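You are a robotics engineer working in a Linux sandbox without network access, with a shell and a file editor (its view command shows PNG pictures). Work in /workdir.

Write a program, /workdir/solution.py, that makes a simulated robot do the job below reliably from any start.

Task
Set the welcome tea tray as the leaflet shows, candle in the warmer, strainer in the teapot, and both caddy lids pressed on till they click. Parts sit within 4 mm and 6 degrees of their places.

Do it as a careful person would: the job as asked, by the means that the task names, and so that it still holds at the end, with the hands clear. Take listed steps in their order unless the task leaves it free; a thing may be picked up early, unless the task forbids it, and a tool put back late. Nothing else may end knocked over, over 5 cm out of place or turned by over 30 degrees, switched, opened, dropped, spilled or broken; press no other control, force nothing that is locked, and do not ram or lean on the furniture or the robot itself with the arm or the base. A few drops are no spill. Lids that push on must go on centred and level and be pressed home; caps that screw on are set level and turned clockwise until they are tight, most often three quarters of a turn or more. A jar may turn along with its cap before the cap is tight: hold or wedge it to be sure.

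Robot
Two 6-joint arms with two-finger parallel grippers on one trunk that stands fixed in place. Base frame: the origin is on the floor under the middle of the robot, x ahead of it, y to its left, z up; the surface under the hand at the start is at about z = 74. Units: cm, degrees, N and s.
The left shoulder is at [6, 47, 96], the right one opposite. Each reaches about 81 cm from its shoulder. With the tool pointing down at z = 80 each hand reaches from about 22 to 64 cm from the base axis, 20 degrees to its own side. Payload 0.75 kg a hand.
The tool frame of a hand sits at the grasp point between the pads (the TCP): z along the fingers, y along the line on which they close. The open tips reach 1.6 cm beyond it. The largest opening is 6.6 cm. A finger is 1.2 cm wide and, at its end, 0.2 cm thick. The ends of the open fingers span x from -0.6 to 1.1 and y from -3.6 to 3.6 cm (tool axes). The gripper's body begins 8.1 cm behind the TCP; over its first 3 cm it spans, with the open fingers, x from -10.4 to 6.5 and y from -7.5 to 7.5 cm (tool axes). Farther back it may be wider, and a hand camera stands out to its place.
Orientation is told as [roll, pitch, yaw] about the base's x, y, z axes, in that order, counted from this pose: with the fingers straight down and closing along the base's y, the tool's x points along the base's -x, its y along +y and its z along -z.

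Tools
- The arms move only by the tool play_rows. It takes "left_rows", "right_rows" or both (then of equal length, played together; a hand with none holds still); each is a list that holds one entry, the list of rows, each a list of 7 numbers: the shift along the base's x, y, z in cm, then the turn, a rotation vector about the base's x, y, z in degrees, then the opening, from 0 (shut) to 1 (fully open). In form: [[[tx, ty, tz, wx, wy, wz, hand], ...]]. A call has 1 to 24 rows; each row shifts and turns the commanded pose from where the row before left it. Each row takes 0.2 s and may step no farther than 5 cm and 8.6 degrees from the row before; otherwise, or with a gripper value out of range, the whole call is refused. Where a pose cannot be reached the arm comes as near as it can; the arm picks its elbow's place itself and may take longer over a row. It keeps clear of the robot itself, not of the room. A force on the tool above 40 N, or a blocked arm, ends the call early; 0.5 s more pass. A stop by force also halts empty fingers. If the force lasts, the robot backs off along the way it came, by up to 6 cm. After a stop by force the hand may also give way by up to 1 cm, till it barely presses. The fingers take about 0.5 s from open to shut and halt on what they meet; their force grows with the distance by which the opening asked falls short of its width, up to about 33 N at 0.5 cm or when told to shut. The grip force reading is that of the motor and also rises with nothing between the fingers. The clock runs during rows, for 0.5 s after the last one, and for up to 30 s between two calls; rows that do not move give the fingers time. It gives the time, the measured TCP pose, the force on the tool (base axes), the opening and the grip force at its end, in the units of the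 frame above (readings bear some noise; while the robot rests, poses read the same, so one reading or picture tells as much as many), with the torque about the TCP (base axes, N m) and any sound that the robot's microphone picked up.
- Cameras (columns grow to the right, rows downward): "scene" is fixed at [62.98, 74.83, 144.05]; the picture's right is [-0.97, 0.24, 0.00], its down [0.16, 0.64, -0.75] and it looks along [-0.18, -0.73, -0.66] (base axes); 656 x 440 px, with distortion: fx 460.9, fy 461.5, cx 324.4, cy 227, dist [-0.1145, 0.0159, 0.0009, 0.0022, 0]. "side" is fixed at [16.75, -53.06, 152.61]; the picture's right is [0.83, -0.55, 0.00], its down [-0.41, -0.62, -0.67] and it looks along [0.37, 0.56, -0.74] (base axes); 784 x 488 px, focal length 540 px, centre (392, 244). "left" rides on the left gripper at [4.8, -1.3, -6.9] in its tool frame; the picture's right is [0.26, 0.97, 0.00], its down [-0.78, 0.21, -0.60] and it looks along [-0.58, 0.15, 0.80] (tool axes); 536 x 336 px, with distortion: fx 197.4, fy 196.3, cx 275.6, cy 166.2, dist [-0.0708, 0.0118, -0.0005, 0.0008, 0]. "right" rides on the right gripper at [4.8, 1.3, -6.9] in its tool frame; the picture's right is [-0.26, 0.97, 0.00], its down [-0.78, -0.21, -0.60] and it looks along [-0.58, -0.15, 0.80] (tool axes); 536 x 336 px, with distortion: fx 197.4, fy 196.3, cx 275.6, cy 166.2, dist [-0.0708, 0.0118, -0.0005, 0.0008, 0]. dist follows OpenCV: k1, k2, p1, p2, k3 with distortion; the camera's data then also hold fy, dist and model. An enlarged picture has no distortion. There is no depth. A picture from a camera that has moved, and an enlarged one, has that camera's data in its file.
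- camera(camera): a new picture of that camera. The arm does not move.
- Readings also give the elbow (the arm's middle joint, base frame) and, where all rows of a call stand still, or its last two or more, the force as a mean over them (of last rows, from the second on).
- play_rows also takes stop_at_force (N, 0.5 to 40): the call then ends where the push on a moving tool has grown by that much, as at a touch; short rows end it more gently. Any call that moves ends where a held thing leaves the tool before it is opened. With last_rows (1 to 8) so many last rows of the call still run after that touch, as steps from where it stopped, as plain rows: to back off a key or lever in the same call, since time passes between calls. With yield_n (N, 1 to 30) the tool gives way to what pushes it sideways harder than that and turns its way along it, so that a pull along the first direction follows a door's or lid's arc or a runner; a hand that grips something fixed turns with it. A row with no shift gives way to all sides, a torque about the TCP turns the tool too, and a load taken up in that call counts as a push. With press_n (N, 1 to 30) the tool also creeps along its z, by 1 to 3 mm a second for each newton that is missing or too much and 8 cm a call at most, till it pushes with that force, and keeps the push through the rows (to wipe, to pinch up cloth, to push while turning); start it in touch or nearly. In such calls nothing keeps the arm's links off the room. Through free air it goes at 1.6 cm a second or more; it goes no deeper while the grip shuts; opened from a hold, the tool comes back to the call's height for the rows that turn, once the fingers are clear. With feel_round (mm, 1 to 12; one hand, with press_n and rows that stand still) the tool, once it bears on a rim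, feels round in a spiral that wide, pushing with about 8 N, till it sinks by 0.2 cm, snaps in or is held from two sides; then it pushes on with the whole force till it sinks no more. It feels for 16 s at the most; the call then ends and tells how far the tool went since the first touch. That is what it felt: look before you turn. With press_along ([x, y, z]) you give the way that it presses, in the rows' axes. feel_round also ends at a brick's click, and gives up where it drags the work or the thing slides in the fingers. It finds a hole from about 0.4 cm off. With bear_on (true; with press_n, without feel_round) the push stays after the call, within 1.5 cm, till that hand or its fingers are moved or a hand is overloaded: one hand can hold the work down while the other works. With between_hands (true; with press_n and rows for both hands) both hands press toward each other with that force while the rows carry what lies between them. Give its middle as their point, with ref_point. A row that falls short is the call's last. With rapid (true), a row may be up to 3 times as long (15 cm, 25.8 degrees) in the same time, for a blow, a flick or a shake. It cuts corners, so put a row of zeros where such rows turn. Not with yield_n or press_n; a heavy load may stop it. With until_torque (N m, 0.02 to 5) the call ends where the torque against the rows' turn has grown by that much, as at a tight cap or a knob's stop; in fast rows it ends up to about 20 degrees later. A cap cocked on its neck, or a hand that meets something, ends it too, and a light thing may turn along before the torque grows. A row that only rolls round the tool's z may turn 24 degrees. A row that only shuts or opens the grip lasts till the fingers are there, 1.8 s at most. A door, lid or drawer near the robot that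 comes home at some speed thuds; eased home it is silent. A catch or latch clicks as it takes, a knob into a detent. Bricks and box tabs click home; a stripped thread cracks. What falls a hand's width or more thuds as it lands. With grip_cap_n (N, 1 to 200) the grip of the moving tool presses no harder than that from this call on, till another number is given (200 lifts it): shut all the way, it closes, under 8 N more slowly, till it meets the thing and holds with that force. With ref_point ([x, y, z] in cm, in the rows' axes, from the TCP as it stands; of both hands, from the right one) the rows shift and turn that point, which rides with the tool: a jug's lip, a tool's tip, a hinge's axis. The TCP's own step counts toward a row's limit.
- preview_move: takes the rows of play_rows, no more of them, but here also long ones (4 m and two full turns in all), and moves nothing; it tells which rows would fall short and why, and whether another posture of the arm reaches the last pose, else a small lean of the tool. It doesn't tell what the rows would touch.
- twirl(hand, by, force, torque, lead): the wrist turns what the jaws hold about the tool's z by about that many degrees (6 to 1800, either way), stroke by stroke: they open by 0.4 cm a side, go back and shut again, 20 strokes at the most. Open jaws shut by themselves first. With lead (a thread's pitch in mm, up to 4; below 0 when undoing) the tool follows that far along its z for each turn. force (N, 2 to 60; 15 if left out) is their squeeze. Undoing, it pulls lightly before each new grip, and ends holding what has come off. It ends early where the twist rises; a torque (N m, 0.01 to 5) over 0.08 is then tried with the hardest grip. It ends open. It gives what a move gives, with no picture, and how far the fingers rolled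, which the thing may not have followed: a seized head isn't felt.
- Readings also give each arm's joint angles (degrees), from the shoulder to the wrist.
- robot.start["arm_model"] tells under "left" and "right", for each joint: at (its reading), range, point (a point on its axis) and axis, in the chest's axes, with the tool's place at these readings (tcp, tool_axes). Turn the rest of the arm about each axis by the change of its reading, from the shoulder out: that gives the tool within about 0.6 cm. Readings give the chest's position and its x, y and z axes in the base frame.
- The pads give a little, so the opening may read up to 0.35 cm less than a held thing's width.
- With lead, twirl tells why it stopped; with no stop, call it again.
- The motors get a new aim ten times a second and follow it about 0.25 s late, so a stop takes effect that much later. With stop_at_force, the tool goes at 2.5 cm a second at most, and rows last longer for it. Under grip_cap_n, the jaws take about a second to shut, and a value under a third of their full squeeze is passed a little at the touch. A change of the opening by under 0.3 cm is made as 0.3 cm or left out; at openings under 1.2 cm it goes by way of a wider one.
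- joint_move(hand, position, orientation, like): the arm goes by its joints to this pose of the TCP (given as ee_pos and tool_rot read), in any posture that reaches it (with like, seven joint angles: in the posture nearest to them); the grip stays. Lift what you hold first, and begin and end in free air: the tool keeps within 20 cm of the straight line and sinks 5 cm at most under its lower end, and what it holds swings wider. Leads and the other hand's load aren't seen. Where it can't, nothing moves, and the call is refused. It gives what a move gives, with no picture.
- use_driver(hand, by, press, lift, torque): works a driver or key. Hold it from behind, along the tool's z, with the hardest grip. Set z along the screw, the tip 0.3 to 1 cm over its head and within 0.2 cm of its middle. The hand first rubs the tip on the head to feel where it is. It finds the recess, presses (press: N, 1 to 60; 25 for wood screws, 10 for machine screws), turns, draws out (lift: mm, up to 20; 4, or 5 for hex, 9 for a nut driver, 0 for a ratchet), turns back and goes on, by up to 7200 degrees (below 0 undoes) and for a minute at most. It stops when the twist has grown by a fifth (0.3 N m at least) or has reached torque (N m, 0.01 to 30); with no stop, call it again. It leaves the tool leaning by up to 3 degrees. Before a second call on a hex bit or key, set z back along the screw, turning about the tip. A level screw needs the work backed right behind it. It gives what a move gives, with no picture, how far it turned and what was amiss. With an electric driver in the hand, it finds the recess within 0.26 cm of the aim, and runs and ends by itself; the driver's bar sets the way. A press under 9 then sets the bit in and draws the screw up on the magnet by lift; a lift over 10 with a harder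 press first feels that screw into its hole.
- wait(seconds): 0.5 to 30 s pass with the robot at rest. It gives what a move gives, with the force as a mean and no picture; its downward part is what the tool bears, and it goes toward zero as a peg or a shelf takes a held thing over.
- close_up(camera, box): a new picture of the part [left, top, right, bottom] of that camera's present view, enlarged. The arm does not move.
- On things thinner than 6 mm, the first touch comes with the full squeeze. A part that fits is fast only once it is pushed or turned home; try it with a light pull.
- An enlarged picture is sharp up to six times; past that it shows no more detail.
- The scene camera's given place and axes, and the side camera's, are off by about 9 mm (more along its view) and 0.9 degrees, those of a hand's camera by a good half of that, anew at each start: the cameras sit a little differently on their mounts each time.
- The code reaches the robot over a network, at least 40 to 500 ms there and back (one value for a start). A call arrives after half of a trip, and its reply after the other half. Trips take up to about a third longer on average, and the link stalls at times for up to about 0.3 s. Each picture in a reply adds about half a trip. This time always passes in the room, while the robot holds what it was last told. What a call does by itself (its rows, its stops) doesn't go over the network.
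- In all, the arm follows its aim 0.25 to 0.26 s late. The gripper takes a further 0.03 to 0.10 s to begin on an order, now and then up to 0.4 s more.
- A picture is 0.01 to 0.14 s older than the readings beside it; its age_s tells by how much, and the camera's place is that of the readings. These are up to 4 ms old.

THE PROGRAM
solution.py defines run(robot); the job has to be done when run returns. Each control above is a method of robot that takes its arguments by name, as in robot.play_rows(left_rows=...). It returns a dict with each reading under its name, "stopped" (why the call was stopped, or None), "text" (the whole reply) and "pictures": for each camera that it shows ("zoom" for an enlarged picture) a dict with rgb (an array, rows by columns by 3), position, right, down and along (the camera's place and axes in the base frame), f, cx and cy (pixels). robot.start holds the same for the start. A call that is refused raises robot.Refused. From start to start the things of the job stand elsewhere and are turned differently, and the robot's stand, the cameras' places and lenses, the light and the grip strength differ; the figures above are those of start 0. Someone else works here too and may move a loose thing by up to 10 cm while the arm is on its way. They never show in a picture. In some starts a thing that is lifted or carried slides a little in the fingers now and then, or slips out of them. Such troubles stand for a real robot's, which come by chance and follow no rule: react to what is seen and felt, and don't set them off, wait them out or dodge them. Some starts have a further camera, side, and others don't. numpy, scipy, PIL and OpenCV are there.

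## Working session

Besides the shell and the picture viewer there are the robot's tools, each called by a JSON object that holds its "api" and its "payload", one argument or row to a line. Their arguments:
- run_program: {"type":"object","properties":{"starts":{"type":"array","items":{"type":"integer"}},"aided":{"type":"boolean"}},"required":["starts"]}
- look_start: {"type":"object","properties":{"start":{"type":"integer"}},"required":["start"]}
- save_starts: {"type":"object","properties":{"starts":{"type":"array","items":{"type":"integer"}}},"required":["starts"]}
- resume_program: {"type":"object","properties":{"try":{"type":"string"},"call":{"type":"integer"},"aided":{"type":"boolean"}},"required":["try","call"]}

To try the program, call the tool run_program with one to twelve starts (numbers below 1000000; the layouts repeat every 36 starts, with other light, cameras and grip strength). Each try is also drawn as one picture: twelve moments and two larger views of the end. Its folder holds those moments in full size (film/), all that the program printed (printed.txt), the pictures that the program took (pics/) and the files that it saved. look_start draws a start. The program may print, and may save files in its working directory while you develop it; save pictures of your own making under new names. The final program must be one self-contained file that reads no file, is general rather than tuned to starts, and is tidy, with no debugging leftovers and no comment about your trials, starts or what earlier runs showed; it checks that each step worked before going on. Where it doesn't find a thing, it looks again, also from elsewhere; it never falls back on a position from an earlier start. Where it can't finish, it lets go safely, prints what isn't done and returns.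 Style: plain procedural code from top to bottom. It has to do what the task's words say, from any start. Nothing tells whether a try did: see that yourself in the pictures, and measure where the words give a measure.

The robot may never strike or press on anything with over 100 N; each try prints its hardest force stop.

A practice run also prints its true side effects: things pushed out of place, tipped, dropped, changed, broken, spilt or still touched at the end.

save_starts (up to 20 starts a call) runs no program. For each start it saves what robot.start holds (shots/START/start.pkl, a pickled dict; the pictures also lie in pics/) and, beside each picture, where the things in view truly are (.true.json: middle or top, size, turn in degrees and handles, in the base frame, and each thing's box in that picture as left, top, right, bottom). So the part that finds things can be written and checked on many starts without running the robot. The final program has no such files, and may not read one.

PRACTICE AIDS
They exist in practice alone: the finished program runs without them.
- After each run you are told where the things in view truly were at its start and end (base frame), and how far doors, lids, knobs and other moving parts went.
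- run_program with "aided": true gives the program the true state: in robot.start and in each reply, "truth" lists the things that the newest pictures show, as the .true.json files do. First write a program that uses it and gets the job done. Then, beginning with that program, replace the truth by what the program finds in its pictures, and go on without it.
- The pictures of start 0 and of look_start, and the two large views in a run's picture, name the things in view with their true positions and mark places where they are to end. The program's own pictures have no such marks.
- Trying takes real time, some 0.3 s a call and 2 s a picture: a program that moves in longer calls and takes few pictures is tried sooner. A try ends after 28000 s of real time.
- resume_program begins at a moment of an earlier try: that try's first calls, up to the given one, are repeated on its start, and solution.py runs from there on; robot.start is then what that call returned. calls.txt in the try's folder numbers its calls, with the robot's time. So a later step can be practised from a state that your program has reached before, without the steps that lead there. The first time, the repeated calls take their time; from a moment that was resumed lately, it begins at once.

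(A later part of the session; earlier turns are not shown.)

```bash
cd /workdir && cat src/g_plan.py src/h_survey.py
```

```text
# ------------------------------------------------------------------ planning grips and ways

# How a thing is taken: how far beside its axis (a wall is pinched), how far below its top the fingertips go, its
# width there, the opening on the way, the squeeze, and the hand's greatest tilt.
Grip = collections.namedtuple("Grip", "beside depth width opening squeeze tilt")
GRIPS = {"warmer": Grip(4.4, 1.6, 0.37, 2.6, 200, 36), "candle": Grip(0, 0.65, 3.78, 5.2, 15, 42),
         "ring": Grip(3.22, 0.7, 0.25, 2.2, 200, 36), "teapot": Grip(0, 0.55, 6.0, 6.6, 200, 42),
         "strainer": Grip(0, 0.57, 4.92, 6.2, 20, 48), "lid": Grip(0, 1.2, 1.6, 3.4, 25, 48),
         "caddy": Grip(0, 2.6, 4.38, 6.0, 20, 54), "cap": Grip(0, 1.15, 4.7, 6.2, 15, 54),
         "cup": Grip(0, 1.5, 5.75, 6.6, 20, 54), "milk": Grip(0, 1.1, 3.6, 5.0, 7, 54),
         "tray": Grip(0, 0.45, TRAY_RIM, 2.4, 200, 30)}
# Where a round thing can be held across its axis, whichever way that points: height over the foot, and width.
WAISTS = {"cup": [(2.8, 5.5), (4.1, 5.65)], "strainer": [(1.3, 4.8), (2.2, 4.8)],
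          "caddy": [(1.5, 4.38), (3.0, 4.38), (4.2, 4.38)], "milk": [(1.4, 3.4)], "candle": [(0.9, 3.78)],
          "cap": [(0.8, 4.7)], "lid": [(0.85, 5.4)]}
# How far the pads may go past the axis in such a hold, and what that costs.
OVERREACH = {0.5: 0.0, 0.0: 1.0, -0.7: 10.0, -1.3: 18.0}
# In the tool frame: the point of the pads that grips, and the corner of the shut fingertips that presses.
PAD, TIP = np.array([0.55, 0, 1.3]), np.array([0.8, 0, 1.6])
PUSHES = (10, 18, 25, 31, 37, 43)
TILTS, AZIMUTHS = np.arange(0, 55, 3.0), np.arange(0, 360, 10.0)
# The fingers open by this much at the least: to let go of a thing, and to get round it.
LET_GO, GET_ROUND = 0.5, 0.7
# A pose of the hand that costs more than this is a tight one.
TIGHT = 10.0
CLUTTER_HEIGHT = 9.0
# The robot's own stand reaches this far ahead and this high.
STAND = (21.0, 85.0)


@functools.cache
def grip_poses(kind):
    """The tool's poses in the thing's frame, by side, tilt and azimuth."""
    grip = GRIPS[kind]
    sides = (1, -1) if grip.beside else (0,)
    side, tilt, azimuth = np.meshgrid(sides, TILTS[TILTS <= grip.tilt], AZIMUTHS, indexing="ij")
    R = rot("z", azimuth) @ rot("y", -tilt) @ DOWN
    height = extent(kind)[1] - grip.depth + R[..., 2, :] @ (PAD - (FINGER[0, 2], 0, FINGER[0, 0]))
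    return pose(R, (side * grip.beside)[..., None] * R[..., 1] + height[..., None] * UP - R @ PAD)


def room(points, things, reach=5.0, fill=ROOFED):
    """How far points are from the table, the stand, the clutter (taller at the back) and these things."""
    ahead, high = points[..., 0], points[..., 2] - TABLE
    clutter = lookup(WORLD["clutter"], (points[..., 1::-1] - AREA[0, ::-1]) / 0.5)
    clutter = np.maximum(clutter, high - CLUTTER_HEIGHT - 2 * (ahead - 75).clip(0))
    stand = np.maximum(ahead - STAND[0], points[..., 2] - STAND[1])
    gaps = np.minimum(np.minimum(high, clutter), np.minimum(stand, reach))
    for thing in things:
        (x, y, z), (radius, height) = middle_of(thing), span_of(thing)
        near = (abs(points[..., 0] - x) < radius + reach) & (abs(points[..., 1] - y) < radius + reach)
        near &= points[..., 2] < z + height + reach
        if near.any():
            gap = distance(thing["kind"], apply(inverse(thing["pose"]), points[near]), fill)
            gaps[near] = np.minimum(gaps[near], gap)
    return gaps


def finger_points(width, step=0.25):
    """Points on the fingers' edges and faces, from the tips upward."""
    corners = finger_sections(np.r_[np.arange(1.6, -3.5, -step), -4.1, -4.7, -6, -7.2], width).swapaxes(0, 1)
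    return np.concatenate([corners, (corners + np.roll(corners, 1, 2)) / 2], 2).reshape(-1, 3)


def body_room(hand, tools, things):
    """How far hand and forearm stay from everything at these poses of the tool."""
    elbows = arm_poses(hand, joint_angles(hand, tools))[0]
    wrists = tools[:, :3, 3] - HAND * tools[:, :3, 2]
    forearms = wrists[:, None] + np.linspace(0.15, 1, 6)[:, None] * (elbows - wrists)[:, None]
    balls = np.concatenate([apply(tools, BALLS[:, :3]), forearms], 1)
    return (room(balls, things, 7.0, SOLID) - np.r_[BALLS[:, 3], [3.5] * 6]).min(1)


def posture_costs(hand, tools):
    """Low where the joints are well within their ranges and the arm is not stretched; infinite out of reach."""
    q = readings_for(hand, tools)
    spare = (UPPER_ARM + FOREARM) * (1 - np.cos(np.radians(q[..., 2] - BEND).clip(0) / 2))
    limits = np.minimum(q - LOWEST, HIGHEST - q)[..., [1, 3, 4, 5]].min(-1)
    costs = (1.2 / (spare + 0.1) + 0.25 * (36 - q[..., 2]).clip(0) + 3 / np.maximum(limits, 0.1)
             + (q[..., 3] / 70) ** 2 + (q[..., 5] / 170) ** 2)
    return np.where((spare > 0.25) & (limits > 1) & (q[..., 2] < 135), costs, np.inf)


def hold_costs(hand, tools, width, lift, others, own=(), margin=-0.12):
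    """What these poses of the tool cost, with the fingers so far open, and to be left straight upward."""
    costs = (posture_costs(hand, tools) + posture_costs(hand, raised(tools, lift))) / 2
    able = np.isfinite(costs)
    if able.any():
        points = finger_points(width)
        fingers = (room(apply(tools[able], points), others, 1.5) + 0.15 * (points[:, 2] > 0.8)).min(1)
        gaps = np.minimum(fingers, body_room(hand, tools[able], others + list(own)) / 2 - 0.1)
        costs[able] += np.where(gaps > margin, 0.5 / np.maximum(gaps, 0.04) + 50 * (0.04 - gaps).clip(0), np.inf)
    return costs


def grip_costs(hand, thing, T, width, lift):
    """What each way of holding the thing costs, were it at the pose T and to be lifted straight from there."""
    tools, others = T @ grip_poses(thing["kind"]), standing(thing, *riders(thing))
    tilts = TILTS[:tools.shape[1], None] / GRIPS[thing["kind"]].tilt
    return hold_costs(hand, tools, width, lift, others, [dict(thing, pose=T)]) + tilts ** 2


def release_width(thing):
    return min((thing["rule"] if thing.get("held") else GRIPS[thing["kind"]]).width + LET_GO, OPEN)


def free_spots(thing, count=14):
    """Bare places on the table, clear of everything else, where the thing can be set down for a new grip."""
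    points = grid(np.array([(WORLD["front"], -38), (72, 38)]), 1.5, TABLE + 1.0).reshape(-1, 3).astype(float)
    flat = [dict(other, pose=raised(other["pose"], TABLE - other["pose"][2, 3])) for other in standing(thing)]
    flat.append({"kind": "tray", "pose": WORLD.get("tray goal", THINGS["tray"]["pose"])})
    gaps = np.min([distance(other["kind"], apply(inverse(other["pose"]), points), SOLID) for other in flat], 0)
    gaps = np.minimum(gaps, lookup(WORLD["clutter"], (points[:, 1::-1] - AREA[0, ::-1]) / 0.5))
    gaps = np.minimum(gaps, points[:, 0] - WORLD["front"] - 0.5) - span_of(thing)[0]
    reaches = np.array([np.linalg.norm(points[:, :2] - SHOULDER[hand][:2], axis=1) for hand in HANDS])
    spots = []
    for reach in (reaches.max(0), reaches[0], reaches[1]):
        worth = np.where(gaps > 0.3, np.minimum(gaps, 3.5) - np.maximum(reach - 50, 0) / 4, -np.inf)
        for _ in range(count // 3 + 1):
            if np.isfinite(worth.max()):
                best = points[np.argmax(worth)]
                worth[np.linalg.norm(points - best, axis=1) < 4] = -np.inf
                if not any(np.array_equal(best[:2], T[:2, 3]) for T in spots):
                    spots.append(upright(*best[:2]))
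    return spots


def best_leg(kind, before, after):
    """The cheapest grip for both ends: its cost and its index at each end. Round things may turn on the way."""
    if kind == "teapot":
        index = np.unravel_index(np.argmin(before + after), before.shape)
        return (before + after)[index], index, index
    sums = before.min(2) + after.min(2)
    index = np.unravel_index(np.argmin(sums), sums.shape)
    return sums[index], index + (before[index].argmin(),), index + (after[index].argmin(),)


def plan_leg(thing, place, rise, detour=False):
    """The next leg of a thing's way to its place: straight there, or to a free spot for a better grip."""
    kind, grip = thing["kind"], GRIPS[thing["kind"]]
    openings = (grip.opening, min(grip.width + GET_ROUND, OPEN))
    both = {hand: np.array([grip_costs(hand, thing, levelled(thing["pose"]), width, 2.0) + 4 * k
                            for k, width in enumerate(openings)]) for hand in HANDS}
    before = {hand: both[hand].min(0) for hand in HANDS}
    after = {hand: grip_costs(hand, thing, place, release_width(thing), rise + 0.5) for hand in HANDS}
    legs = [(*best_leg(kind, before[hand], after[hand] + (np.inf if detour else 0)), hand, place) for hand in HANDS]
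    floor = min(before[hand].min() for hand in HANDS) + min(after[hand].min() for hand in HANDS)
    if detour or min(leg[0] for leg in legs) > floor + 5:
        for spot in free_spots(thing):
            between = {hand: grip_costs(hand, thing, spot, grip.opening, 2.0) for hand in HANDS}
            for turn in range(len(AZIMUTHS)) if kind == "teapot" else (0,):
                turned = {hand: np.roll(between[hand], -turn, 2) for hand in HANDS}
                rest = min(best_leg(kind, turned[hand], after[hand])[0] for hand in HANDS) + 2.5
                for hand in HANDS:
                    cost, first, second = best_leg(kind, before[hand], turned[hand])
                    legs.append((cost + (min(rest, 40) if detour else rest), first, second, hand,
                                 spot @ pose(rot("z", AZIMUTHS[turn]))))
    cost, first, second, hand, end = min(legs, key=lambda leg: leg[0])
    return {"cost": cost, "hand": hand, "grip": grip_poses(kind)[first], "spot": None if end is place else end,
            "rule": grip._replace(opening=openings[both[hand][(slice(None), *first)].argmin()]), "from above": True}


@functools.cache
def holds_across(kind):
    """Every hold across a round thing's axis: the tool's poses by hold and azimuth, the widths, and the costs."""
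    holds = []
    for (height, width), pitch, beyond in itertools.product(WAISTS[kind], range(-180, 180, 6), OVERREACH):
        T = tool_pose(height * UP, 0, pitch) @ pose(p=(0, 0, beyond) - PAD)
        if distance(kind, apply(T, finger_points(width + 0.3))).min() > -0.05:
            holds.append((pose(rot("z", AZIMUTHS)) @ T, width, OVERREACH[beyond]))
    return [np.array(column) for column in zip(*holds)]


def costs_across(hand, thing, tools, opening):
    """What these poses of the tool cost in a hold across the thing's axis."""
    tilts = np.degrees(np.arccos(np.clip(-tools[..., 2, 2], -1, 1)))
    costs = (tilts / 45) ** 2 + (tools[..., 2, 1] / 0.3) ** 2 + np.where(tilts < 64, 0, np.inf)
    able = np.isfinite(costs)
    costs[able] += hold_costs(hand, tools[able], opening, 2.0, standing(thing))
    return costs


def plan_turn(thing):
    """The next leg for a thing that has fallen over or is hard to reach: to a free spot, upright or on its side."""
    kind, best = thing["kind"], {"cost": np.inf}
    if kind not in WAISTS or things_on(thing):
        return best
    grips, widths, extra = holds_across(kind)
    rule = GRIPS[kind]._replace(depth=2.5, opening=min(2 * extent(kind)[0] + 1.3, OPEN))
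    tools = thing["pose"] @ grips
    before = {hand: 0.7 * costs_across(hand, thing, tools, rule.opening) + extra[:, None]
              + 0.3 * costs_across(hand, thing, tools @ pose(p=(0, 0, -4)), rule.opening) for hand in HANDS}
    for spot in free_spots(thing, 3):
        # The teapot's lid cannot be turned all the way: it drops upright from a slant.
        ends = np.array([resting(kind, spot[:3, 3], slant, np.arange(0, 360, 20.0))
                         for slant in (35 if kind == "lid" else 0, LEANS[kind][0])])
        tools = ends[:, :, None, None] @ grips[:, ::len(AZIMUTHS) // 2]
        after = {hand: costs_across(hand, thing, tools, rule.opening).min(3) for hand in HANDS}
        rest = np.min([(after[hand][1] + after[hand][0].min(0) + extra).min(1) for hand in HANDS], 0) + 5
        for hand in HANDS:
            costs = before[hand].min(1) + after[hand] + np.array([np.zeros_like(rest), rest])[..., None]
            stage, yaw, hold = np.unravel_index(costs.argmin(), costs.shape)
            if costs.min() < best["cost"]:
                best = {"cost": costs.min(), "hand": hand, "grip": grips[hold, before[hand][hold].argmin()],
                        "spot": ends[stage, yaw], "rule": rule._replace(width=float(widths[hold])), "from above": False}
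    return best


def plan_end(thing, places, rise, any_turn):
    """Which of these places suits the grip on a held thing best, turned and slanted which way. None if none does."""
    turns, best = pose(rot("z", np.arange(0, 360, 5.0) if any_turn else np.zeros(1))), (np.inf, None)
    for slant in (0, 2, -2):
        if best[0] > 3:
            slanted = nudged(np.eye(4), np.r_[0, 0, 0, slant * thing["grip"][1, :3]])
            ends = (np.reshape(places, (-1, 1, 4, 4)) @ turns).reshape(-1, 4, 4) @ slanted
            tools = ends @ inverse(thing["grip"])
            level = abs(tools[:, 2, 1]) < abs(tools[:, 2, 1]).min() + 0.06
            costs = abs(slant) + hold_costs(thing["hand"], tools[level], release_width(thing), rise + 0.5,
                                            standing(*riders(thing)), margin=-0.2)
            best = (costs.min(), ends[level][costs.argmin()]) if costs.min() < best[0] else best
    return best[1]


def hardest_place(T):
    """What it costs to get at the worst place in the leaflet's order, with the tray at the pose T."""
    filled, worst = [{"kind": "tray", "pose": T}], 0.0
    for step in STEPS:
        ends = [{"kind": KINDS[place], "pose": T @ seat_pose(place)} for place in step]
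        for place, end in zip(step, ends):
            tools = end["pose"] @ grip_poses(end["kind"])[:, ::2 - (place == "candle")]
            costs = [hold_costs(hand, tools, release_width(end), SEATS[place][2] + 0.5, filled, [end])
                     for hand in HANDS]
            worst = max(worst, np.min(costs))
            if worst > 1.5 * TIGHT:
                return np.inf
        filled += ends
    return worst


def swept_by_tray(end):
    """Points on the tray's sides on its way to this pose."""
    start, corners = THINGS["tray"]["pose"], np.array([(1, 1), (-1, 1), (-1, -1), (1, -1), (1, 1)]) * TRAY_HALF
    sides = [along(np.r_[a, z], np.r_[b, z], 0.7) for a, b in zip(corners, corners[1:]) for z in (0.4, 1.2, TRAY_TOP)]
    step = difference(end, start)
    return np.vstack([apply(nudged(start, step * share), np.vstack(sides)) for share in (0.3, 0.65, 1)])


def in_the_way(points, gap):
    """The loose things that come so near to these points."""
    return [thing for thing in standing()
            if is_loose(thing) and distance(thing["kind"], apply(inverse(thing["pose"]), points)).min() < gap]


def tray_slides(lengths):
    """Poses so far from the tray's first one, toward the robot, to which it can slide; the easiest first."""
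    options = []
    for shift in {tuple(rot("z", bearing) @ (length, 0, 0)) for length in lengths for bearing in range(90, 271, 30)}:
        for turn in range(-24, 25, 8):
            end = nudged(WORLD["tray home"], np.r_[shift, 0, 0, turn])
            points, step = swept_by_tray(end), difference(end, THINGS["tray"]["pose"])
            effort, hindering = np.linalg.norm(step[:3]) + abs(step[5]) / 3, in_the_way(points, 0.8)
            free = room(points[points[:, 2] > TABLE + 2], []).min() > 0.5
            if effort > 1 and free and not any(thing.get("stuck") for thing in hindering):
                options.append((effort + 3 * len(hindering), end))
    return [end for _, end in sorted(options, key=lambda option: option[0])]


def plan_tray():
    """A pose close to the tray's first one from which all places can be filled in order. None if it is to stay."""
    T, home = THINGS["tray"]["pose"], WORLD["tray home"]
    best = (hardest_place(T), home if np.linalg.norm((T - home)[:3, 3]) > 4.8 else None)
    if best[0] < TIGHT:
        return None
    for lengths in ((0, 2.2, 4.0), (6.5, 9.0)):
        for end in tray_slides(lengths):
            cost = hardest_place(end)
            if cost < 0.6 * TIGHT:
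                return end
            best = (cost + 3, end) if cost + 3 < best[0] else best
        if np.isfinite(best[0]):
            break
    return best[1]


def plan_pinch(end):
    """The hand and the grip on the rim with which the tray slides to this pose with little twisting."""
    tray, (x, y) = THINGS["tray"], np.subtract(TRAY_HALF, TRAY_RIM / 2)
    places = np.array([upright(u, v, 0) for u in np.linspace(-12, 12, 7) for v in (-y, y)]
                      + [upright(u, v, 0, 90) for u in (-x, x) for v in np.linspace(-7.5, 7.5, 5)])
    grips = places[:, None, None] @ grip_poses("tray")[0, :, ::len(AZIMUTHS) // 2]
    step = difference(inverse(tray["pose"]) @ end, np.eye(4))
    slide = unit(np.r_[step[:2], 12 * np.radians(step[5])])
    twists = abs(12 * slide[2] - np.cross(places[:, :3, 3], slide * (1, 1, 0))[:, 2])
    costs = np.array([sum(hold_costs(hand, T @ grips, GRIPS["tray"].opening, 2.0, standing(tray), [dict(tray, pose=T)])
                          for T in (tray["pose"], end)) + twists[:, None, None] / 3
                      + (TILTS[:grips.shape[1], None] / 20) ** 2 for hand in HANDS])
    best = np.unravel_index(costs.argmin(), costs.shape)
    note("pinch", HANDS[best[0]], places[best[1], :2, 3], "tilt", TILTS[best[2]], "cost %.1f" % costs[best], "twist %.1f" % twists[best[1]])  #D
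    if not np.isfinite(costs[best]):
        raise Trouble("no hand gets at the tray")
    return HANDS[best[0]], grips[best[1:]]


def carried_points(hand):
    """Points on the fingers, and round what they hold, in the tool's frame."""
    points = [finger_points(max(ARMS[hand]["width"], ARMS[hand]["opening"] * OPEN), 1.2)]
    for thing in THINGS.values():
        if thing["held"] and thing["hand"] == hand:
            radius, height = extent(thing["kind"])
            rings = [(radius / 2, 0), (radius, 2.0 if thing["kind"] == "teapot" else 0), (radius, height)]
            points += [apply(thing["grip"], circle(0, 0, z, r, 1.2)[0]) for r, z in rings]
    return np.vstack(points)


def clear_levels(hand, tools, ends):
    """How high each pose on these ways has to be raised to pass over everything; less is asked near the ends."""
    points, things = carried_points(hand), standing()
    to_end = np.min([np.linalg.norm((tools - true_tool(hand, q))[..., :2, 3], axis=-1) for q in ends], 0)
    margin = np.minimum(1.0 + 0.3 * to_end, 2.2) if held_thing() else 2.4
    lift, step = np.full(tools.shape[:-2], 31.5), 16.0
    for _ in range(6):
        T = true_tool(hand, with_bent_elbow(hand, raised(tools, lift - step), ends)).reshape(-1, 4, 4)
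        gaps = np.minimum(room(apply(T, points), things, 2.5).min(1), body_room(hand, T, things))
        lift, step = lift - step * (gaps.reshape(lift.shape) > margin), step / 2
    return np.where(lift > 0, tools[..., 2, 3] + lift, 0)


def way_over(hand, goal):
    """Up, across and down to the goal. What is held goes round tall things if it can, so as to stay low."""
    ends, start = [ARMS[hand]["q"], within_reach(hand, goal)], true_tool(hand)
    count = int((abs(ends[1] - ends[0]) * (1, 1, 0.6, 0.3, 0.4, 0.2)).max() / 1.5) + 4
    tools = true_tool(hand, np.linspace(*ends, count))[None]
    if held_thing():
        low = raised(tools, min(start[2, 3], goal[2, 3]) - tools[..., 2, 3])
        bulges = np.outer([0, 0.15, -0.15, 0.3, -0.3, 0.45, -0.45], np.sin(np.linspace(0, np.pi, count)))
        tools = np.concatenate([tools, shifted(low, bulges[..., None] * np.cross(UP, (goal - start)[:3, 3]))])
    levels = clear_levels(hand, tools, ends)
    levels[:, [0, -1]] = np.maximum(levels[:, [0, -1]], (start[2, 3], goal[2, 3]))
    apart = abs(np.subtract.outer(np.arange(count), np.arange(count)))
    slack = np.where(np.isin(np.arange(count), (0, count - 1)), 0, 2)
    levels = (levels[:, None] - (apart - slack).clip(0) * (1.3 if held_thing() else 0.8)).max(2)
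    tools = raised(tools, (levels - tools[..., 2, 3]).clip(0))
    ways = with_bent_elbow(hand, tools, ends)
    places = true_tool(hand, ways)[..., :3, 3]
    heights = places[:, 1:, 2] - min(start[2, 3], goal[2, 3]) + 3
    costs = (np.linalg.norm(np.diff(places, axis=1), axis=2) * heights).sum(1)
    over_table = places[..., 0].min(1) > min(places[0, :, 0].min() - 0.5, WORLD["front"] + 4)
    good = over_table & (abs(np.diff(ways, axis=1)).max((1, 2)) < 16)
    best = np.where(good | (np.arange(len(ways)) == 0), costs, np.inf).argmin()
    lifts = tools[best, [0, -1], 2, 3] - (start[2, 3], goal[2, 3])
    up, down = (with_bent_elbow(hand, raised(T, np.linspace(0, lift, int(abs(lift) / 1.5) + 2)), ends)
                for T, lift in zip((start, goal), lifts))
    return [*up[1:], *ways[best, 1:-1], *down[::-1]]


# ------------------------------------------------------------------ the first look round

# Where a hand looks from: bearing from its shoulder toward the middle, distance, height, tilt, turn.
PARKED = (0, 32, 102, -10, 0)
LOOKOUTS = [(16, 58, 98, 10, 30), (28, 60, 98, 15, -30), (44, 58, 98, 10, 10), (46, 40, 102, -15, -30),
            (30, 42, 100, -10, 50), (20, 33, 100, -15, 0)]
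LAPS = [(0, 0, 0, 0, 0), (-6, -2, -1, 0, -25), (5, -4, -1, -5, 20)]


def lookout(hand, bearing, reach, height, tilt, turn):
    place = SHOULDER[hand] + rot("z", SIDE[hand] * bearing) @ (reach, 0, height - SHOULDER[hand][2])
    return tool_pose(place, SIDE[hand] * (bearing + turn), tilt)


def travel(robot, hand, goal, pace=1.0):
    """Takes a hand over all things to the goal, with the other hand out of its way."""
    for other in HANDS:
        if other != hand and not ARMS[other]["parked"]:
            park(robot, other)
    ARMS[hand]["parked"] = False
    if ARMS[hand]["astray"]:
        move(robot, hand, with_bent_elbow(hand, raised(true_tool(hand), np.arange(1, 5.0)), [ARMS[hand]["q"]]), 0.5)
        go_by_joints(robot, hand, arm_poses(hand, ARMS[hand]["aim"])[1])
    move(robot, hand, way_over(hand, goal), pace)


def open_on_the_way(robot, hand, width=OPEN):
    """Sets the opening for the coming moves. First the hand rises, if the fingers have no room for it."""
    lifts = np.arange(0, 12.0)
    gaps = room(apply(raised(true_tool(hand), lifts), finger_points(width, 1.2)), standing()).min(1)
    if width > ARMS[hand]["width"] + 0.3 and gaps[0] < 1.0 < gaps.max():
        rise_by(robot, hand, lifts[np.argmax(gaps > 1.0)])
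    ARMS[hand]["opening"] = width / OPEN


def park(robot, hand):
    open_on_the_way(robot, hand)
    move(robot, hand, way_over(hand, lookout(hand, *PARKED)))
    ARMS[hand]["parked"] = True


def walk_round(robot, lap):
    """Takes a picture from each lookout of both hands; each lap from other sides. The arms begin and end parked."""
    views = []
    for hand in HANDS:
        for numbers in np.vstack([np.add(LOOKOUTS, LAPS[lap % len(LAPS)]), PARKED]):
            move(robot, hand, [joint_angles(hand, lookout(hand, *numbers))])
            views.append(take_view(robot, hand))
    return views


def start_up(robot):
    for store in (THINGS, WORLD, SOUNDS):
        store.clear()
    WORLD["doubt"] = np.eye(24 + 6 * len(KINDS))
    for hand in HANDS:
        ARMS[hand] = {"errors": np.zeros(12), "opening": 1.0, "parked": True}
    for hand in HANDS:
        go_by_joints(robot, hand, lookout(hand, *PARKED))


def calibrate(views):
    """Finds the tray and, from how it shows in the views, the errors of both arms. False if it does not show."""
    for hand in HANDS:
        own = [view for view in views if view["hand"] == hand]
        calibrate_mount(hand, own)
        learn_table_colour(hand, [prepare(view) for view in own])
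    spotted = sorted(((spot_tray(view), view) for view in views), key=lambda pair: -pair[0][0])
    T = spotted[0][0][1]
    for tries in (4000, 1000):
        tray = put_on_map("tray", T, 2.0 if tries > 1000 else 0.5)
        for hand in HANDS:
            forget(hand, np.diag(np.r_[OFFSETS, SLACK] ** 2))
        good = {view["hand"] for (score, _), view in spotted if score > 0.25 and agreement(observe(view, tries)) > 0.5}
        T = tray["pose"]
    return len(good) == len(HANDS)


def map_things(views):
    """Finds the things that are not on the map yet, and refines everything with them."""
    for _ in range(2):
        missing = [name for name in KINDS if name not in THINGS]
        if missing:
            for name, guess in spot_things(views, missing).items():
                put_on_map(name, guess["pose"])
            for view in views:
                observe(view)
    map_clutter(views)


def survey(robot):
    """Calibrates the arms and maps the table, with more laps if something does not show."""
    views = []
    for lap in range(len(LAPS)):
        new = walk_round(robot, lap)
        views += new
        if "clutter" in WORLD or calibrate(views):
            for view in new:
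                prepare(view)
            map_things(views)
            WORLD["tray home"] = THINGS["tray"]["pose"]
            if len(THINGS) == len(KINDS):
                break
    for view in views: snapshot(view)  #D
    return "clutter" in WORLD
```

```bash
cd /workdir && cat src/i_looks.py src/b_shapes.py
```

```text
# ------------------------------------------------------------------ keeping track of things

# A fit that finds this share of a thing's edges leaves no doubt.
PLAIN = 0.66


def look(robot, hand):
    """Takes a picture into the filter. What does not show where the map has it counts as lost."""
    view = prepare(take_view(robot, hand))
    view["found"] = observe(view)
    view["pose"] = camera_pose(view)
    for name, (share, count) in view["found"].items():
        if share < 0.2 and count >= 40 and (name == "tray" or not things_on(THINGS[name])):
            note("   LOST", name, "%.2f" % share, count)  #D
            THINGS[name]["lost"] = True
    snapshot(view)  #D
    return view


def doubt_of(thing, sideways, upward, tilt):
    return spread(sideways, upward, tilt, 6 if thing["kind"] in ("teapot", "tray") or fallen(thing["pose"]) else 0.01)


def try_pose(views, thing, T, doubt, tries=0):
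    """The pose near T that fits the views best, and the share of the thing's edges that show there."""
    kept, thing["pose"] = thing["pose"], T
    share = refit(views, thing, doubt, tries)
    T, thing["pose"] = thing["pose"], kept
    return share, T


def is_hidden(view, thing):
    return len(outline(view, thing, [other for other in standing() if not other["lost"]])[0]) < 30


def locate(robot, hand, thing):
    """Makes sure that the thing is where the map has it, and corrects small shifts."""
    view = look(robot, hand)
    if is_hidden(view, thing):
        return
    doubt = doubt_of(thing, 0.5, 0.3, 5) if thing["askew"] else doubt_of(thing, 0.5, 0.02, 0.1)
    share, T = try_pose([view], thing, thing["pose"], doubt, 600)
    step = difference(T, thing["pose"])
    note("   locate %.2f" % share, step)  #D
    thing["lost"] = share < 0.4
    if thing["lost"]:
        raise Trouble(f"the {thing['name']} is not where it was")
    if np.linalg.norm(step[:3]) > 0.2 or np.linalg.norm(step[3:]) > 2:
        thing["pose"] = T
        forget(thing["name"], doubt / 6)
        observe(view)


def look_in_hand(robot, thing):
    """Finds how the held thing sits in the fingers."""
    view = look(robot, thing["hand"])
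    tool = true_tool(thing["hand"], view["q"])
    T, R = tool @ thing["grip"], tool[:3, :3]
    J = np.block([[R, np.radians(np.cross(R.T, T[:3, 3] - apply(tool, PAD)).T)], [np.zeros((3, 3)), R]])
    share, seen = try_pose([view], thing, T, J @ np.diag(np.square([0.2, 0.06, 0.2, 2.5, 4, 2.5])) @ J.T, 400)
    for swing, enough in ((0, 0.6), (25, 0.5), (-25, 0.5)):
        if share < enough:
            swung = tool @ pose(rot("y", swing), PAD - rot("y", swing) @ PAD) @ thing["grip"]
            wide = try_pose([view], thing, swung, J @ np.diag(np.square([0.5, 0.1, 0.5, 5, 14, 7])) @ J.T, 3000)
            share, seen = wide if wide[0] > share + 0.05 else (share, seen)
    note("   in hand %.2f" % share, difference(inverse(tool) @ seen, thing["grip"]))  #D
    if share >= 0.4:
        thing.update(grip=inverse(tool) @ seen, pose=seen)
    elif thing["stalls"] < 3 and not is_hidden(view, thing):
        raise Trouble(f"the {thing['name']} does not show in the hand")


def foot_height(thing, T, end):
    """How far the highest point of the thing's foot is over where it would be at the end."""
    return T[2, 3] - end[2, 3] + section(thing["kind"])[1, 0] * np.sin(np.radians(lean(T)))


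def sits_right(thing, T, place):
    step = difference(T, place_of(place))
    turned = thing["kind"] == "teapot" and abs(step[5]) > 3.5
    down = abs(step[2]) < 0.3 and foot_height(thing, T, place_of(place)) < 0.45
    return np.hypot(*step[:2]) < 0.35 and down and not turned and not fallen(T)


def enter(thing, T, level):
    """Puts a thing on the map as it was seen, with what rides on it, and notes whether it is in its place."""
    seat = thing["seat"]
    if seat and sits_right(thing, T, seat):
        T = pose(levelled(T)[:3, :3], (*T[:2, 3], place_of(seat)[2, 3] - CLICK * thing["clicked"]))
        put_on_map(thing["name"], T, 0.07, 0.02, 0.1, SEATS[seat][0])
    else:
        thing.update(seat=None, clicked=False)
        put_on_map(thing["name"], T, 0.3, *((0.01, 0.05) if level else (0.25, 3.0)), beside="tray")
    for rider in riders(thing):
        enter(rider, place_of(rider["seat"]), True)


def viewpoints(hand, point, height=27.0):
    """Poses from which the hand's camera looks down on a point of the table, from three sides."""
    for turn in (0, 35, -35):
        tilts = np.arange(-20, 41, 10.0)
        tools = tool_pose(np.zeros(3), heading(point - SHOULDER[hand]) + turn, tilts)
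        cameras = tools @ ARMS[hand]["mount"]
        tools[:, :3, 3] = (*point[:2], TABLE) + height * cameras[:, :3, 2] / cameras[:, 2:3, 2] - cameras[:, :3, 3]
        costs = np.where(tools[:, 0, 3] > STAND[0], hold_costs(hand, tools, OPEN, 1.0, standing()) + tilts / 8, np.inf)
        if np.isfinite(costs.min()):
            yield tools[costs.argmin()]


def hand_for(point):
    """The hand that holds something, else the one that is nearer to the point."""
    if held_thing():
        return held_thing()["hand"]
    return min(HANDS, key=lambda hand: np.linalg.norm(point - SHOULDER[hand]) + 10 * ARMS[hand]["parked"])


def look_down(robot, point, height):
    """Looks at a point from above with the nearer hand. None if no pose for it is free."""
    hand = hand_for(point)
    open_on_the_way(robot, hand)
    T = next(viewpoints(hand, point, height), None)
    if T is None:
        return None
    travel(robot, hand, T)
    return look(robot, hand)


def off_centre(robot, top):
    """Looks down on the stack. Gives the level step from the place in the leaflet to the thing at its top."""
    tray = THINGS["tray"]
    for place in ("teapot", "strainer", "lid"):
        if seated_in(place):
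            loosen(seated_in(place), 0.15)
    view = look_down(robot, apply(tray["pose"], np.array([RECESSES["warmer"][0], 0, 0])), 33.0)
    if view is None or tray["lost"] or top["lost"]:
        return np.zeros(3)
    miss = (top["pose"] - tray["pose"] @ seat_pose(top["seat"]))[:3, 3] * (1, 1, 0)
    note("   top view", miss, view["found"].get("tray"), view["found"].get(top["name"]))  #D
    return miss


def best_views(views, guess, thing):
    """The three views that show the most of a thing, were it where the guess has it."""
    return sorted(views, key=lambda view: -len(outline(view, guess, standing(thing), 8.0)[0]))[:3]


def best_fit(views, thing, guesses):
    """The pose near one of these that fits the views best: its score, the pose, and whether it rests on a level."""
    best = (0.0, None, True)
    for guess in guesses:
        T, seen = guess["pose"], best_views(views, guess, thing)
        stays = guess is thing and thing["seat"] is not None
        if stays or abs(T[2, 3] - at_rest(guess)[2, 3]) < 0.1:
            share, level = try_pose(seen, thing, T, doubt_of(guess, 0.1 if stays else 0.4, 0.02, 0.1), 500)
            best = max(best, (share + 0.15 * stays, level, True), key=lambda fit: fit[0])
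            note("   recognise level %.2f" % share, level[:3, 3], "lean %.0f" % lean(level), stays)  #D
        share, askew = try_pose(seen, thing, T, doubt_of(guess, 0.6, 0.5, 9), 1500)
        note("   recognise askew %.2f" % share, askew[:3, 3], "lean %.0f" % lean(askew))  #D
        sunk = (at_rest(dict(guess, pose=askew)) - askew)[2, 3] > 0.5
        best = max(best, (share - 0.08 - 0.1 * sunk, askew, False), key=lambda fit: fit[0])
    return best


def on_its_head(views, cap, T):
    """The pose of a caddy's lid that stands near T hollow side up, else None. So it shows one edge more."""
    seen = best_views(views, dict(cap, pose=T), cap)
    T = upright(*T[:2, 3], TABLE + TRAY_DECK * (T[2, 3] > TABLE + 1.1))
    doubt, flip = spread(0.4, 0.02, 0.1, 0.01), pose(rot("y", 180), UP * extent("cap")[1])
    (share, _), (other, flipped) = (try_pose(seen, cap, each, doubt, 500) for each in (T, T @ flip))
    note("   flip? %.2f %.2f" % (share, other))  #D
    return flipped if other > max(0.95 * share, 0.5) else None


def likely_places(views, thing, area):
    """Guesses at a lost thing: where it was, where its circles show and, after a drop, on what it was bound for."""
    name, poses = thing["name"], []
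    spotted = [spot_things(views, [name], area, floor).get(name) for floor in (TABLE, TABLE + TRAY_DECK)]
    if thing["dropped"] and thing["goal"] not in RECESSES and not seated_in(thing["goal"]):
        poses.append(place_of(thing["goal"]))
    if name == "teapot":
        poses = [teapot_turn(views, T) for T in poses + [thing["pose"]]]
    perched = [dict(thing, pose=T) for T in poses if colour_match(views, dict(thing, pose=T)) > 0.2]
    return [thing] + [guess for guess in spotted if guess] + perched


def recognise(views, thing, area, enough):
    """Looks for a lost thing, standing, askew or fallen over. True if it shows."""
    kind = thing["kind"]
    score, T, level = best_fit(views, thing, likely_places(views, thing, area))
    if score < PLAIN and kind in LEANS:
        lying = best_fit(views, thing, spot_fallen(views, thing, area))
        score, T, level = lying if lying[0] > score + 0.05 else (score, T, level)
    if score < enough:
        return False
    flipped = on_its_head(views, thing, T) if kind == "cap" and thing["dropped"] and not fallen(T) else None
    if flipped is not None:
        T, level = flipped, True
    seat = thing["seat"]
    enter(thing, T, level)
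    if seat and not thing["seat"] and SEATS[seat][0] != "tray":
        THINGS[SEATS[seat][0]]["lost"] = True
    return True


def recognise_tray(view):
    """Looks for the tray, with all that sits on it, round where it was. True if it shows."""
    tray, kept = THINGS["tray"], THINGS["tray"]["pose"]
    group = [tray] + [thing for thing in standing() if thing["seat"] and not thing["lost"]]
    on_tray, best = [inverse(kept) @ thing["pose"] for thing in group], (0.5, kept)
    spotted = spot_tray(view)[1]
    if spotted[:, 0] @ kept[:, 0] < 0:
        spotted = spotted @ upright(0, 0, 0, 180)
    for T, doubts in ((kept, [0.5]), (spotted, [2.0, 0.6]), (kept, [5.0, 2.0, 0.6])):
        for sideways in doubts + [0.2]:
            for thing, local in zip(group, on_tray):
                thing["pose"] = T @ local
            search(view, tray, group, list(THINGS.values()), spread(sideways, 0.01, 0.01, 3 * sideways), 4000)
            T = tray["pose"]
        best = max(best, try_pose([view], tray, T, spread(0.3, 0.02, 0.05, 1.0)), key=lambda fit: fit[0])
        note("   recognise tray %.2f" % best[0], difference(best[1], kept))  #D
        if best[0] > 0.64:
            break
    for thing, local in zip(group, on_tray):
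        thing["pose"] = best[1] @ local
        if best[1] is not kept:
            put_on_map(thing["name"], thing["pose"], 0.2 if thing is tray else 0.07, beside="tray")
    return best[1] is not kept


def find_again(robot, thing):
    """Looks for a lost thing from three sides, then over the whole table. False if it does not show."""
    point, views = thing["pose"][:3, 3], []
    hand = hand_for(point)
    table = np.maximum(AREA, (WORLD["front"] - 2, -np.inf))
    area = np.clip(point[:2] + [(-16, -16), (16, 16)], *table)
    note("find", thing["name"], hand, point)  #D
    if not held_thing():
        open_on_the_way(robot, hand)
    lookouts = list(viewpoints(hand, point, 33.0 if held_thing() else 27.0))
    for T in lookouts:
        travel(robot, hand, T)
        views.append(look(robot, hand))
        enough = 0.54 if T is lookouts[-1] else PLAIN
        if recognise_tray(views[-1]) if thing["kind"] == "tray" else recognise(views, thing, area, enough):
            observe(views[-1])
            return True
    if thing["kind"] == "tray":
        raise Trouble("the tray does not show")
    for lap in range(2):
        park(robot, hand)
        for view in walk_round(robot, lap):
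            observe(prepare(view))
            views.append(dict(view, pose=camera_pose(view)))
        if recognise(views, thing, table, 0.5):
            return True
    print(f"The {thing['name']} does not show any more.")
    thing["seat"] = None
    return False


# ------------------------------------------------------------------ the parts

# Each thing's kind, by its name. The "lid" is the teapot's; a "cap" is a caddy's lid.
KINDS = {"tray": "tray", "warmer": "warmer", "candle": "candle", "ring": "ring", "teapot": "teapot",
         "strainer": "strainer", "lid": "lid", "green caddy": "caddy", "red caddy": "caddy",
         "cap 1": "cap", "cap 2": "cap", "cup 1": "cup", "cup 2": "cup", "milk 1": "milk", "milk 2": "milk"}
# Cross sections as (radius, height over the foot), from the foot's middle outward and up.
# A third number marks a corner that shows as a circle in pictures.
PROFILES = {
    "warmer": [(0, 0), (4.5, 0), (4.59, 0.08, 1), (4.59, 4.12, 1), (4.53, 4.2), (4.24, 4.2, 1), (4.22, 4.1),
               (4.22, 0.8, 1), (2.02, 0.8, 1), (2.0, 0.4, 1), (0, 0.4)],
    "candle": [(0, 0), (1.82, 0), (1.89, 0.05, 1), (1.89, 1.6, 1), (0, 1.6)],
    "ring": [(3.9, 0), (4.1, 0), (4.1, 0.7), (4.6, 0.7), (4.6, 0.87, 1), (3.35, 0.87, 1), (3.35, 1.7, 1),
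             (3.16, 1.7, 1), (3.1, 1.6), (3.1, 0.87, 1), (1.98, 0.87, 1), (1.98, 0.7), (3.9, 0.7)],
    "teapot": [(0, 0), (3.0, 0), (3.0, 0.8), (3.9, 1.5), (4.54, 2.5), (4.78, 3.6), (4.66, 4.75), (4.15, 5.82),
               (3.46, 6.65), (3.0, 6.93), (3.0, 7.4, 1), (2.56, 7.4, 1), (2.56, 6.5), (4.2, 3.6), (2.6, 1.0), (0, 1.0)],
    "strainer": [(0, 0), (2.25, 0), (2.35, 0.18, 1), (2.35, 4.0), (3.0, 4.0), (3.0, 4.18, 1), (2.46, 4.18),
                 (2.46, 5.0, 1), (2.19, 5.0, 1), (2.19, 0.2), (0, 0.2)],
    "lid": [(0, 0), (2.1, 0), (2.1, 0.7), (2.7, 0.7, 1), (2.7, 1.0, 1), (0.72, 1.6), (0.8, 2.8, 1), (0.5, 3.1, 1),
            (0, 3.1)],
    "caddy": [(0, 0), (2.12, 0), (2.19, 0.08, 1), (2.19, 4.74, 1), (2.08, 4.76), (2.02, 5.9), (1.97, 6.0, 1), (0, 6.0)],
    "cap": [(2.15, 0, 1), (2.35, 0, 1), (2.35, 1.46, 1), (2.21, 1.6, 1), (0, 1.6), (0, 1.4), (2.15, 1.4, 1)],
    "cup": [(0, 0), (2.0, 0), (2.09, 0.1, 1), (2.09, 1.05), (2.68, 1.96), (2.89, 5.2, 1), (2.59, 5.2, 1), (2.4, 2.2),
            (1.8, 1.3), (0, 1.3)],
    "milk": [(0, 0), (1.35, 0, 1), (1.7, 2.42), (1.82, 2.42), (1.82, 2.5, 1), (0, 2.5)],
}
# The teapot's handle and spout as tubes in its x-z plane: (x, z, radius). The handle points along x.
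TUBES = [[(4.3, 5.6, 0.5), (6.3, 5.9, 0.5), (7.4, 5.3, 0.5), (7.8, 4.2, 0.5), (7.3, 3.0, 0.5), (6.0, 2.4, 0.5),
          (4.4, 2.2, 0.5)],
         [(-4.4, 3.4, 0.9), (-6.0, 4.8, 0.68), (-6.7, 7.0, 0.45)]]

# How a thing may come to rest after a fall: the leans of its axis, on its side and on its head.
LEANS = {"cup": (86, 180), "strainer": (81, 180), "caddy": (90,), "milk": (79, 180), "candle": (90,), "cap": (90, 180),
         "lid": (136,)}

# The tray: x along its length, from the warmer's end to the caddies' end.
TRAY_HALF, TRAY_RIM, TRAY_TOP, TRAY_DECK, TRAY_FLOOR = (14.6, 10.1), 0.55, 2.1, 1.56, 0.82
RECESSES = {"warmer": (-8.03, 3.6, 4.68), "green caddy": (3.03, 5.03, 2.28), "red caddy": (10.13, 5.03, 2.28),
            "cup 1": (2.02, -5.2, 2.19), "cup 2": (9.92, -5.2, 2.19),
            "milk 1": (-10.85, -6.2, 1.55), "milk 2": (-5.23, -6.2, 1.55)}
DOT = 1.62  # the radius of the coloured dots in the caddies' recesses
# For each place: what it is on, how high over that thing's foot, and how high the rim is that leads into it.
SEATS = {name: ("tray", TRAY_FLOOR, TRAY_DECK - TRAY_FLOOR) for name in RECESSES}
SEATS.update({"candle": ("warmer", 0.4, 0.4), "ring": ("warmer", 3.5, 0.7), "teapot": ("ring", 0.87, 0.83),
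              "strainer": ("teapot", 3.4, 4.0), "lid": ("strainer", 4.3, 0.7),
              "cap 1": ("green caddy", 4.75, 1.25), "cap 2": ("red caddy", 4.75, 1.25)})
# The leaflet's steps, by the places that they fill.
STEPS = [["warmer"], ["candle"], ["ring"], ["teapot"], ["strainer"], ["lid"], ["green caddy", "red caddy"],
         ["cap 1", "cap 2"], ["cup 1", "cup 2"], ["milk 1", "milk 2"]]
HANDLE_TURN = -60.0  # where the teapot's handle points, in the tray's frame
CLICK = 0.15  # a caddy's lid goes down by this much as it clicks
GRAIN = 0.04
# What counts as inside a thing: itself, also all below its overhangs, also its hollow.
BARE, ROOFED, SOLID = range(3)

# A finger in the tool frame. Cross sections: z, x from and to, inner and outer face beyond half the opening.
FINGER = np.array([(1.6, -0.12, 0.98, -0.05, 0.15), (-3.3, -1.95, 1.9, 0.4, 2.4), (-4.7, -2.6, 2.9, 0.55, 2.85),
                   (-7.2, -2.3, 2.3, 0.7, 2.85)])
# Its three edges that the hand's camera sees against the background.
FINGER_EDGES = np.array([[(-0.14, -0.08, 1.6), (-2.32, 0.52, -4.43)], [(0.76, 0.18, 1.6), (1.52, 1.72, -2.06)],
                         [(-0.1, -0.07, 1.6), (1.0, -0.06, 1.6)]])
# The rest of the hand as balls (x, y, z, radius): rail, motor, wrist, camera, and the box on its stalk.
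BALLS = np.array([(x, y, -8.4, 1.4) for x in (-1.7, 1.7) for y in np.linspace(-6.4, 6.4, 7)]
                 + [(-1.3, 0, -11.5, 3.2), (0, 0, -15.5, 3.2), (0, 0, -20, 4.0)]
                 + [(5.3, y, -8.1, 1.1) for y in (-1.3, 1.3)]
                 + [(x, y, z, 1.4) for x, z in ((-5.5, -12), (-8, -11.7), (-10.1, -10.8)) for y in (-1.1, 1.1)])
OPEN = 6.6


def section(kind):
    return np.array([corner[:2] for corner in PROFILES[kind]], float)


@functools.cache
def extent(kind):
    """Radius and height of the upright cylinder that holds the thing."""
    if kind == "tray":
        return float(np.hypot(*TRAY_HALF)), TRAY_TOP
    radius, height = section(kind).max(0)
    return (8.4 if kind == "teapot" else radius), height


def middle_of(thing):
    return apply(thing["pose"], UP * extent(thing["kind"])[1] / 2)


def span_of(thing):
    """How far the thing reaches from its middle: sideways, and upward."""
    radius, height = extent(thing["kind"])
    return (np.hypot(radius, height / 2),) * 2 if fallen(thing["pose"]) else (radius + 0.5, height / 2)


def resting(kind, place, slant, yaw):
    """The pose of a thing that leans toward the yaw and rests on a level, with its middle over the place."""
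    R = rot("z", yaw) @ rot("y", slant)
    depth = (section(kind) @ (np.sin(np.radians(slant)), -np.cos(np.radians(slant)))).max()
    return pose(R, place + depth * UP - R[..., 2] * (1, 1, 0) * extent(kind)[1] / 2)


def at_rest(thing):
    """The pose on the table into which a thing settles from where it is."""
    T, kind = thing["pose"], thing["kind"]
    if not fallen(T) or kind not in LEANS:
        return pose(levelled(T)[:3, :3], (*T[:2, 3], TABLE))
    nearest = min(LEANS[kind], key=lambda degrees: abs(degrees - lean(T)))
    return resting(kind, np.r_[middle_of(thing)[:2], TABLE], nearest, heading(T[:, 2]))


@functools.cache
def depth_table(kind, fill):
    """Signed distance to the surface, by height and radius, with a border of 1 cm."""
    size = np.ceil((section(kind).max(0) + 2) / GRAIN).astype(int)
    full = np.zeros(size[::-1], np.uint8)
    cv2.fillPoly(full, [np.round((section(kind) + (0, 1)) / GRAIN).astype(np.int32)], 1)
    table = (cv2.distanceTransform(1 - full, cv2.DIST_L2, 5) - cv2.distanceTransform(full, cv2.DIST_L2, 5)) * GRAIN
    for axis in range(fill):
        table = np.flip(np.minimum.accumulate(np.flip(table, axis), axis), axis)
    return table


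def tube_distance(tube, P):
    best = np.full(P.shape[:-1], np.inf)
    for (x0, z0, r0), (x1, z1, r1) in zip(tube, tube[1:]):
        dx, dz = P[..., 0] - x0, P[..., 2] - z0
        t = np.clip((dx * (x1 - x0) + dz * (z1 - z0)) / ((x1 - x0) ** 2 + (z1 - z0) ** 2), 0, 1)
        gap = np.sqrt((dx - t * (x1 - x0)) ** 2 + P[..., 1] ** 2 + (dz - t * (z1 - z0)) ** 2)
        best = np.minimum(best, gap - r0 - t * (r1 - r0))
    return best


def distance(kind, P, fill=BARE):
    """Signed distance from points in the thing's frame to its surface."""
    if kind == "tray":
        x, y, z = P[..., 0], P[..., 1], P[..., 2]
        out = np.maximum(abs(x) - TRAY_HALF[0], abs(y) - TRAY_HALF[1])
        hole = functools.reduce(np.maximum, [r - np.hypot(x - u, y - v) for u, v, r in RECESSES.values()])
        hollow = np.minimum(np.maximum(z - TRAY_DECK, np.minimum(hole, z - TRAY_FLOOR)), -out - TRAY_RIM)
        return np.maximum(np.maximum(out, z - TRAY_TOP), hollow)
    table = depth_table(kind, fill)
    r, z = np.hypot(P[..., 0], P[..., 1]) / GRAIN, (P[..., 2] + 1) / GRAIN
    i, j = np.clip(z, 0, table.shape[0] - 1), np.minimum(r, table.shape[1] - 1)
    gap = table[np.rint(i).astype(int), np.rint(j).astype(int)] + np.hypot(z - i, r - j) * GRAIN * 0.8
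    if kind == "teapot":
        for tube in TUBES:
            for floor in (-np.inf,) if fill == BARE else (-np.inf, 5.0, 6.8):
                gap = np.minimum(gap, tube_distance(tube, np.maximum(P, (-np.inf, -np.inf, floor))))
    return gap


def circle(x, y, z, radius, step):
    a = np.linspace(0, 2 * np.pi, int(np.clip(2 * np.pi * radius / step, 10, 110)), endpoint=False)
    return (np.c_[x + radius * np.cos(a), y + radius * np.sin(a), np.full(len(a), z)],
            np.c_[-np.sin(a), np.cos(a), np.zeros(len(a))])


def along(a, b, step):
    count = int(np.clip(np.linalg.norm(np.subtract(b, a)) / step, 1, 60))
    return a + np.outer((np.arange(count) + 0.5) / count, np.subtract(b, a))


def tray_edges(eye, step):
    parts = []
    for name, (u, v, r) in RECESSES.items():
        parts += [circle(u, v, TRAY_DECK, r, step), circle(u, v, TRAY_FLOOR, r, step)]
        if KINDS[name] == "caddy":
            parts.append(circle(u, v, TRAY_FLOOR + 0.02, DOT, step))
    corners = np.array([(1, 1), (-1, 1), (-1, -1), (1, -1), (1, 1)]) * TRAY_HALF
    for a, b in zip(corners, corners[1:]):
        facing = unit(a + b) @ (eye[:2] - a) > 0
        line = along(np.r_[a, 0 if facing else TRAY_TOP], np.r_[b, 0 if facing else TRAY_TOP], 1.5 * step)
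        parts.append((line, np.tile(unit(np.r_[b - a, 0]), (len(line), 1))))
    return parts


def round_edges(kind, eye, step):
    parts = [circle(0, 0, corner[1], corner[0], step) for corner in PROFILES[kind] if len(corner) == 3]
    points, reach, bearing = section(kind), np.hypot(eye[0], eye[1]), np.arctan2(eye[1], eye[0])
    top = points[:, 1].argmax()
    for k in range(1, top):
        a, b = points[k], points[k + 1]
        if b[1] - a[1] < 0.3:
            continue
        rz = along(a, b, step)
        slope = np.tile(unit(b - a), (len(rz), 1))
        if kind == "teapot" and 2 <= k <= top - 3:
            t = np.linalg.norm(rz - a, axis=1, keepdims=True) / np.linalg.norm(b - a)
            slope = unit((1 - t) * unit(b - points[k - 1]) + t * unit(points[k + 2] - a))
        cosine = (slope[:, 1] * rz[:, 0] - slope[:, 0] * (rz[:, 1] - eye[2])) / (slope[:, 1] * reach + 1e-9)
        rz, slope, cosine = (w[abs(cosine) < 0.98] for w in (rz, slope, cosine))
        for side in (-1, 1):
            c, s = np.cos(bearing + side * np.arccos(cosine)), np.sin(bearing + side * np.arccos(cosine))
            parts.append((np.c_[rz[:, 0] * c, rz[:, 0] * s, rz[:, 1]],
                          np.c_[slope[:, 0] * c, slope[:, 0] * s, slope[:, 1]]))
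    for tube in TUBES if kind == "teapot" else []:
        for a, b in zip(tube, tube[1:]):
            xzr = along(a, b, step)
            middle = np.c_[xzr[:, 0], np.zeros(len(xzr)), xzr[:, 1]]
            way = np.tile(unit(np.array([b[0] - a[0], 0, b[1] - a[1]])), (len(xzr), 1))
            across = unit(np.cross(way, middle - eye)) * xzr[:, 2:]
            parts += [(middle + across, way), (middle - across, way)]
    return parts


def finger_edges(step):
    parts = []
    for side in (-1, 1):
        for a, b in (FINGER_EDGES + (0, OPEN / 2, 0)) * (1, side, 1):
            line = along(a, b, step)
            parts.append((line, np.tile(unit(b - a), (len(line), 1))))
    return parts


def finger_sections(heights, width):
    """The corners of both fingers' cross sections at these heights: (finger, height, corner, xyz)."""
    x0, x1, y0, y1 = (np.interp(-heights, -FINGER[:, 0], FINGER[:, k]) for k in range(1, 5))
    corners = np.array([(x, y + width / 2, heights) for x, y in ((x0, y0), (x1, y0), (x1, y1), (x0, y1))])
    return np.array([corners.transpose(2, 0, 1) * (1, side, 1) for side in (-1, 1)])
```

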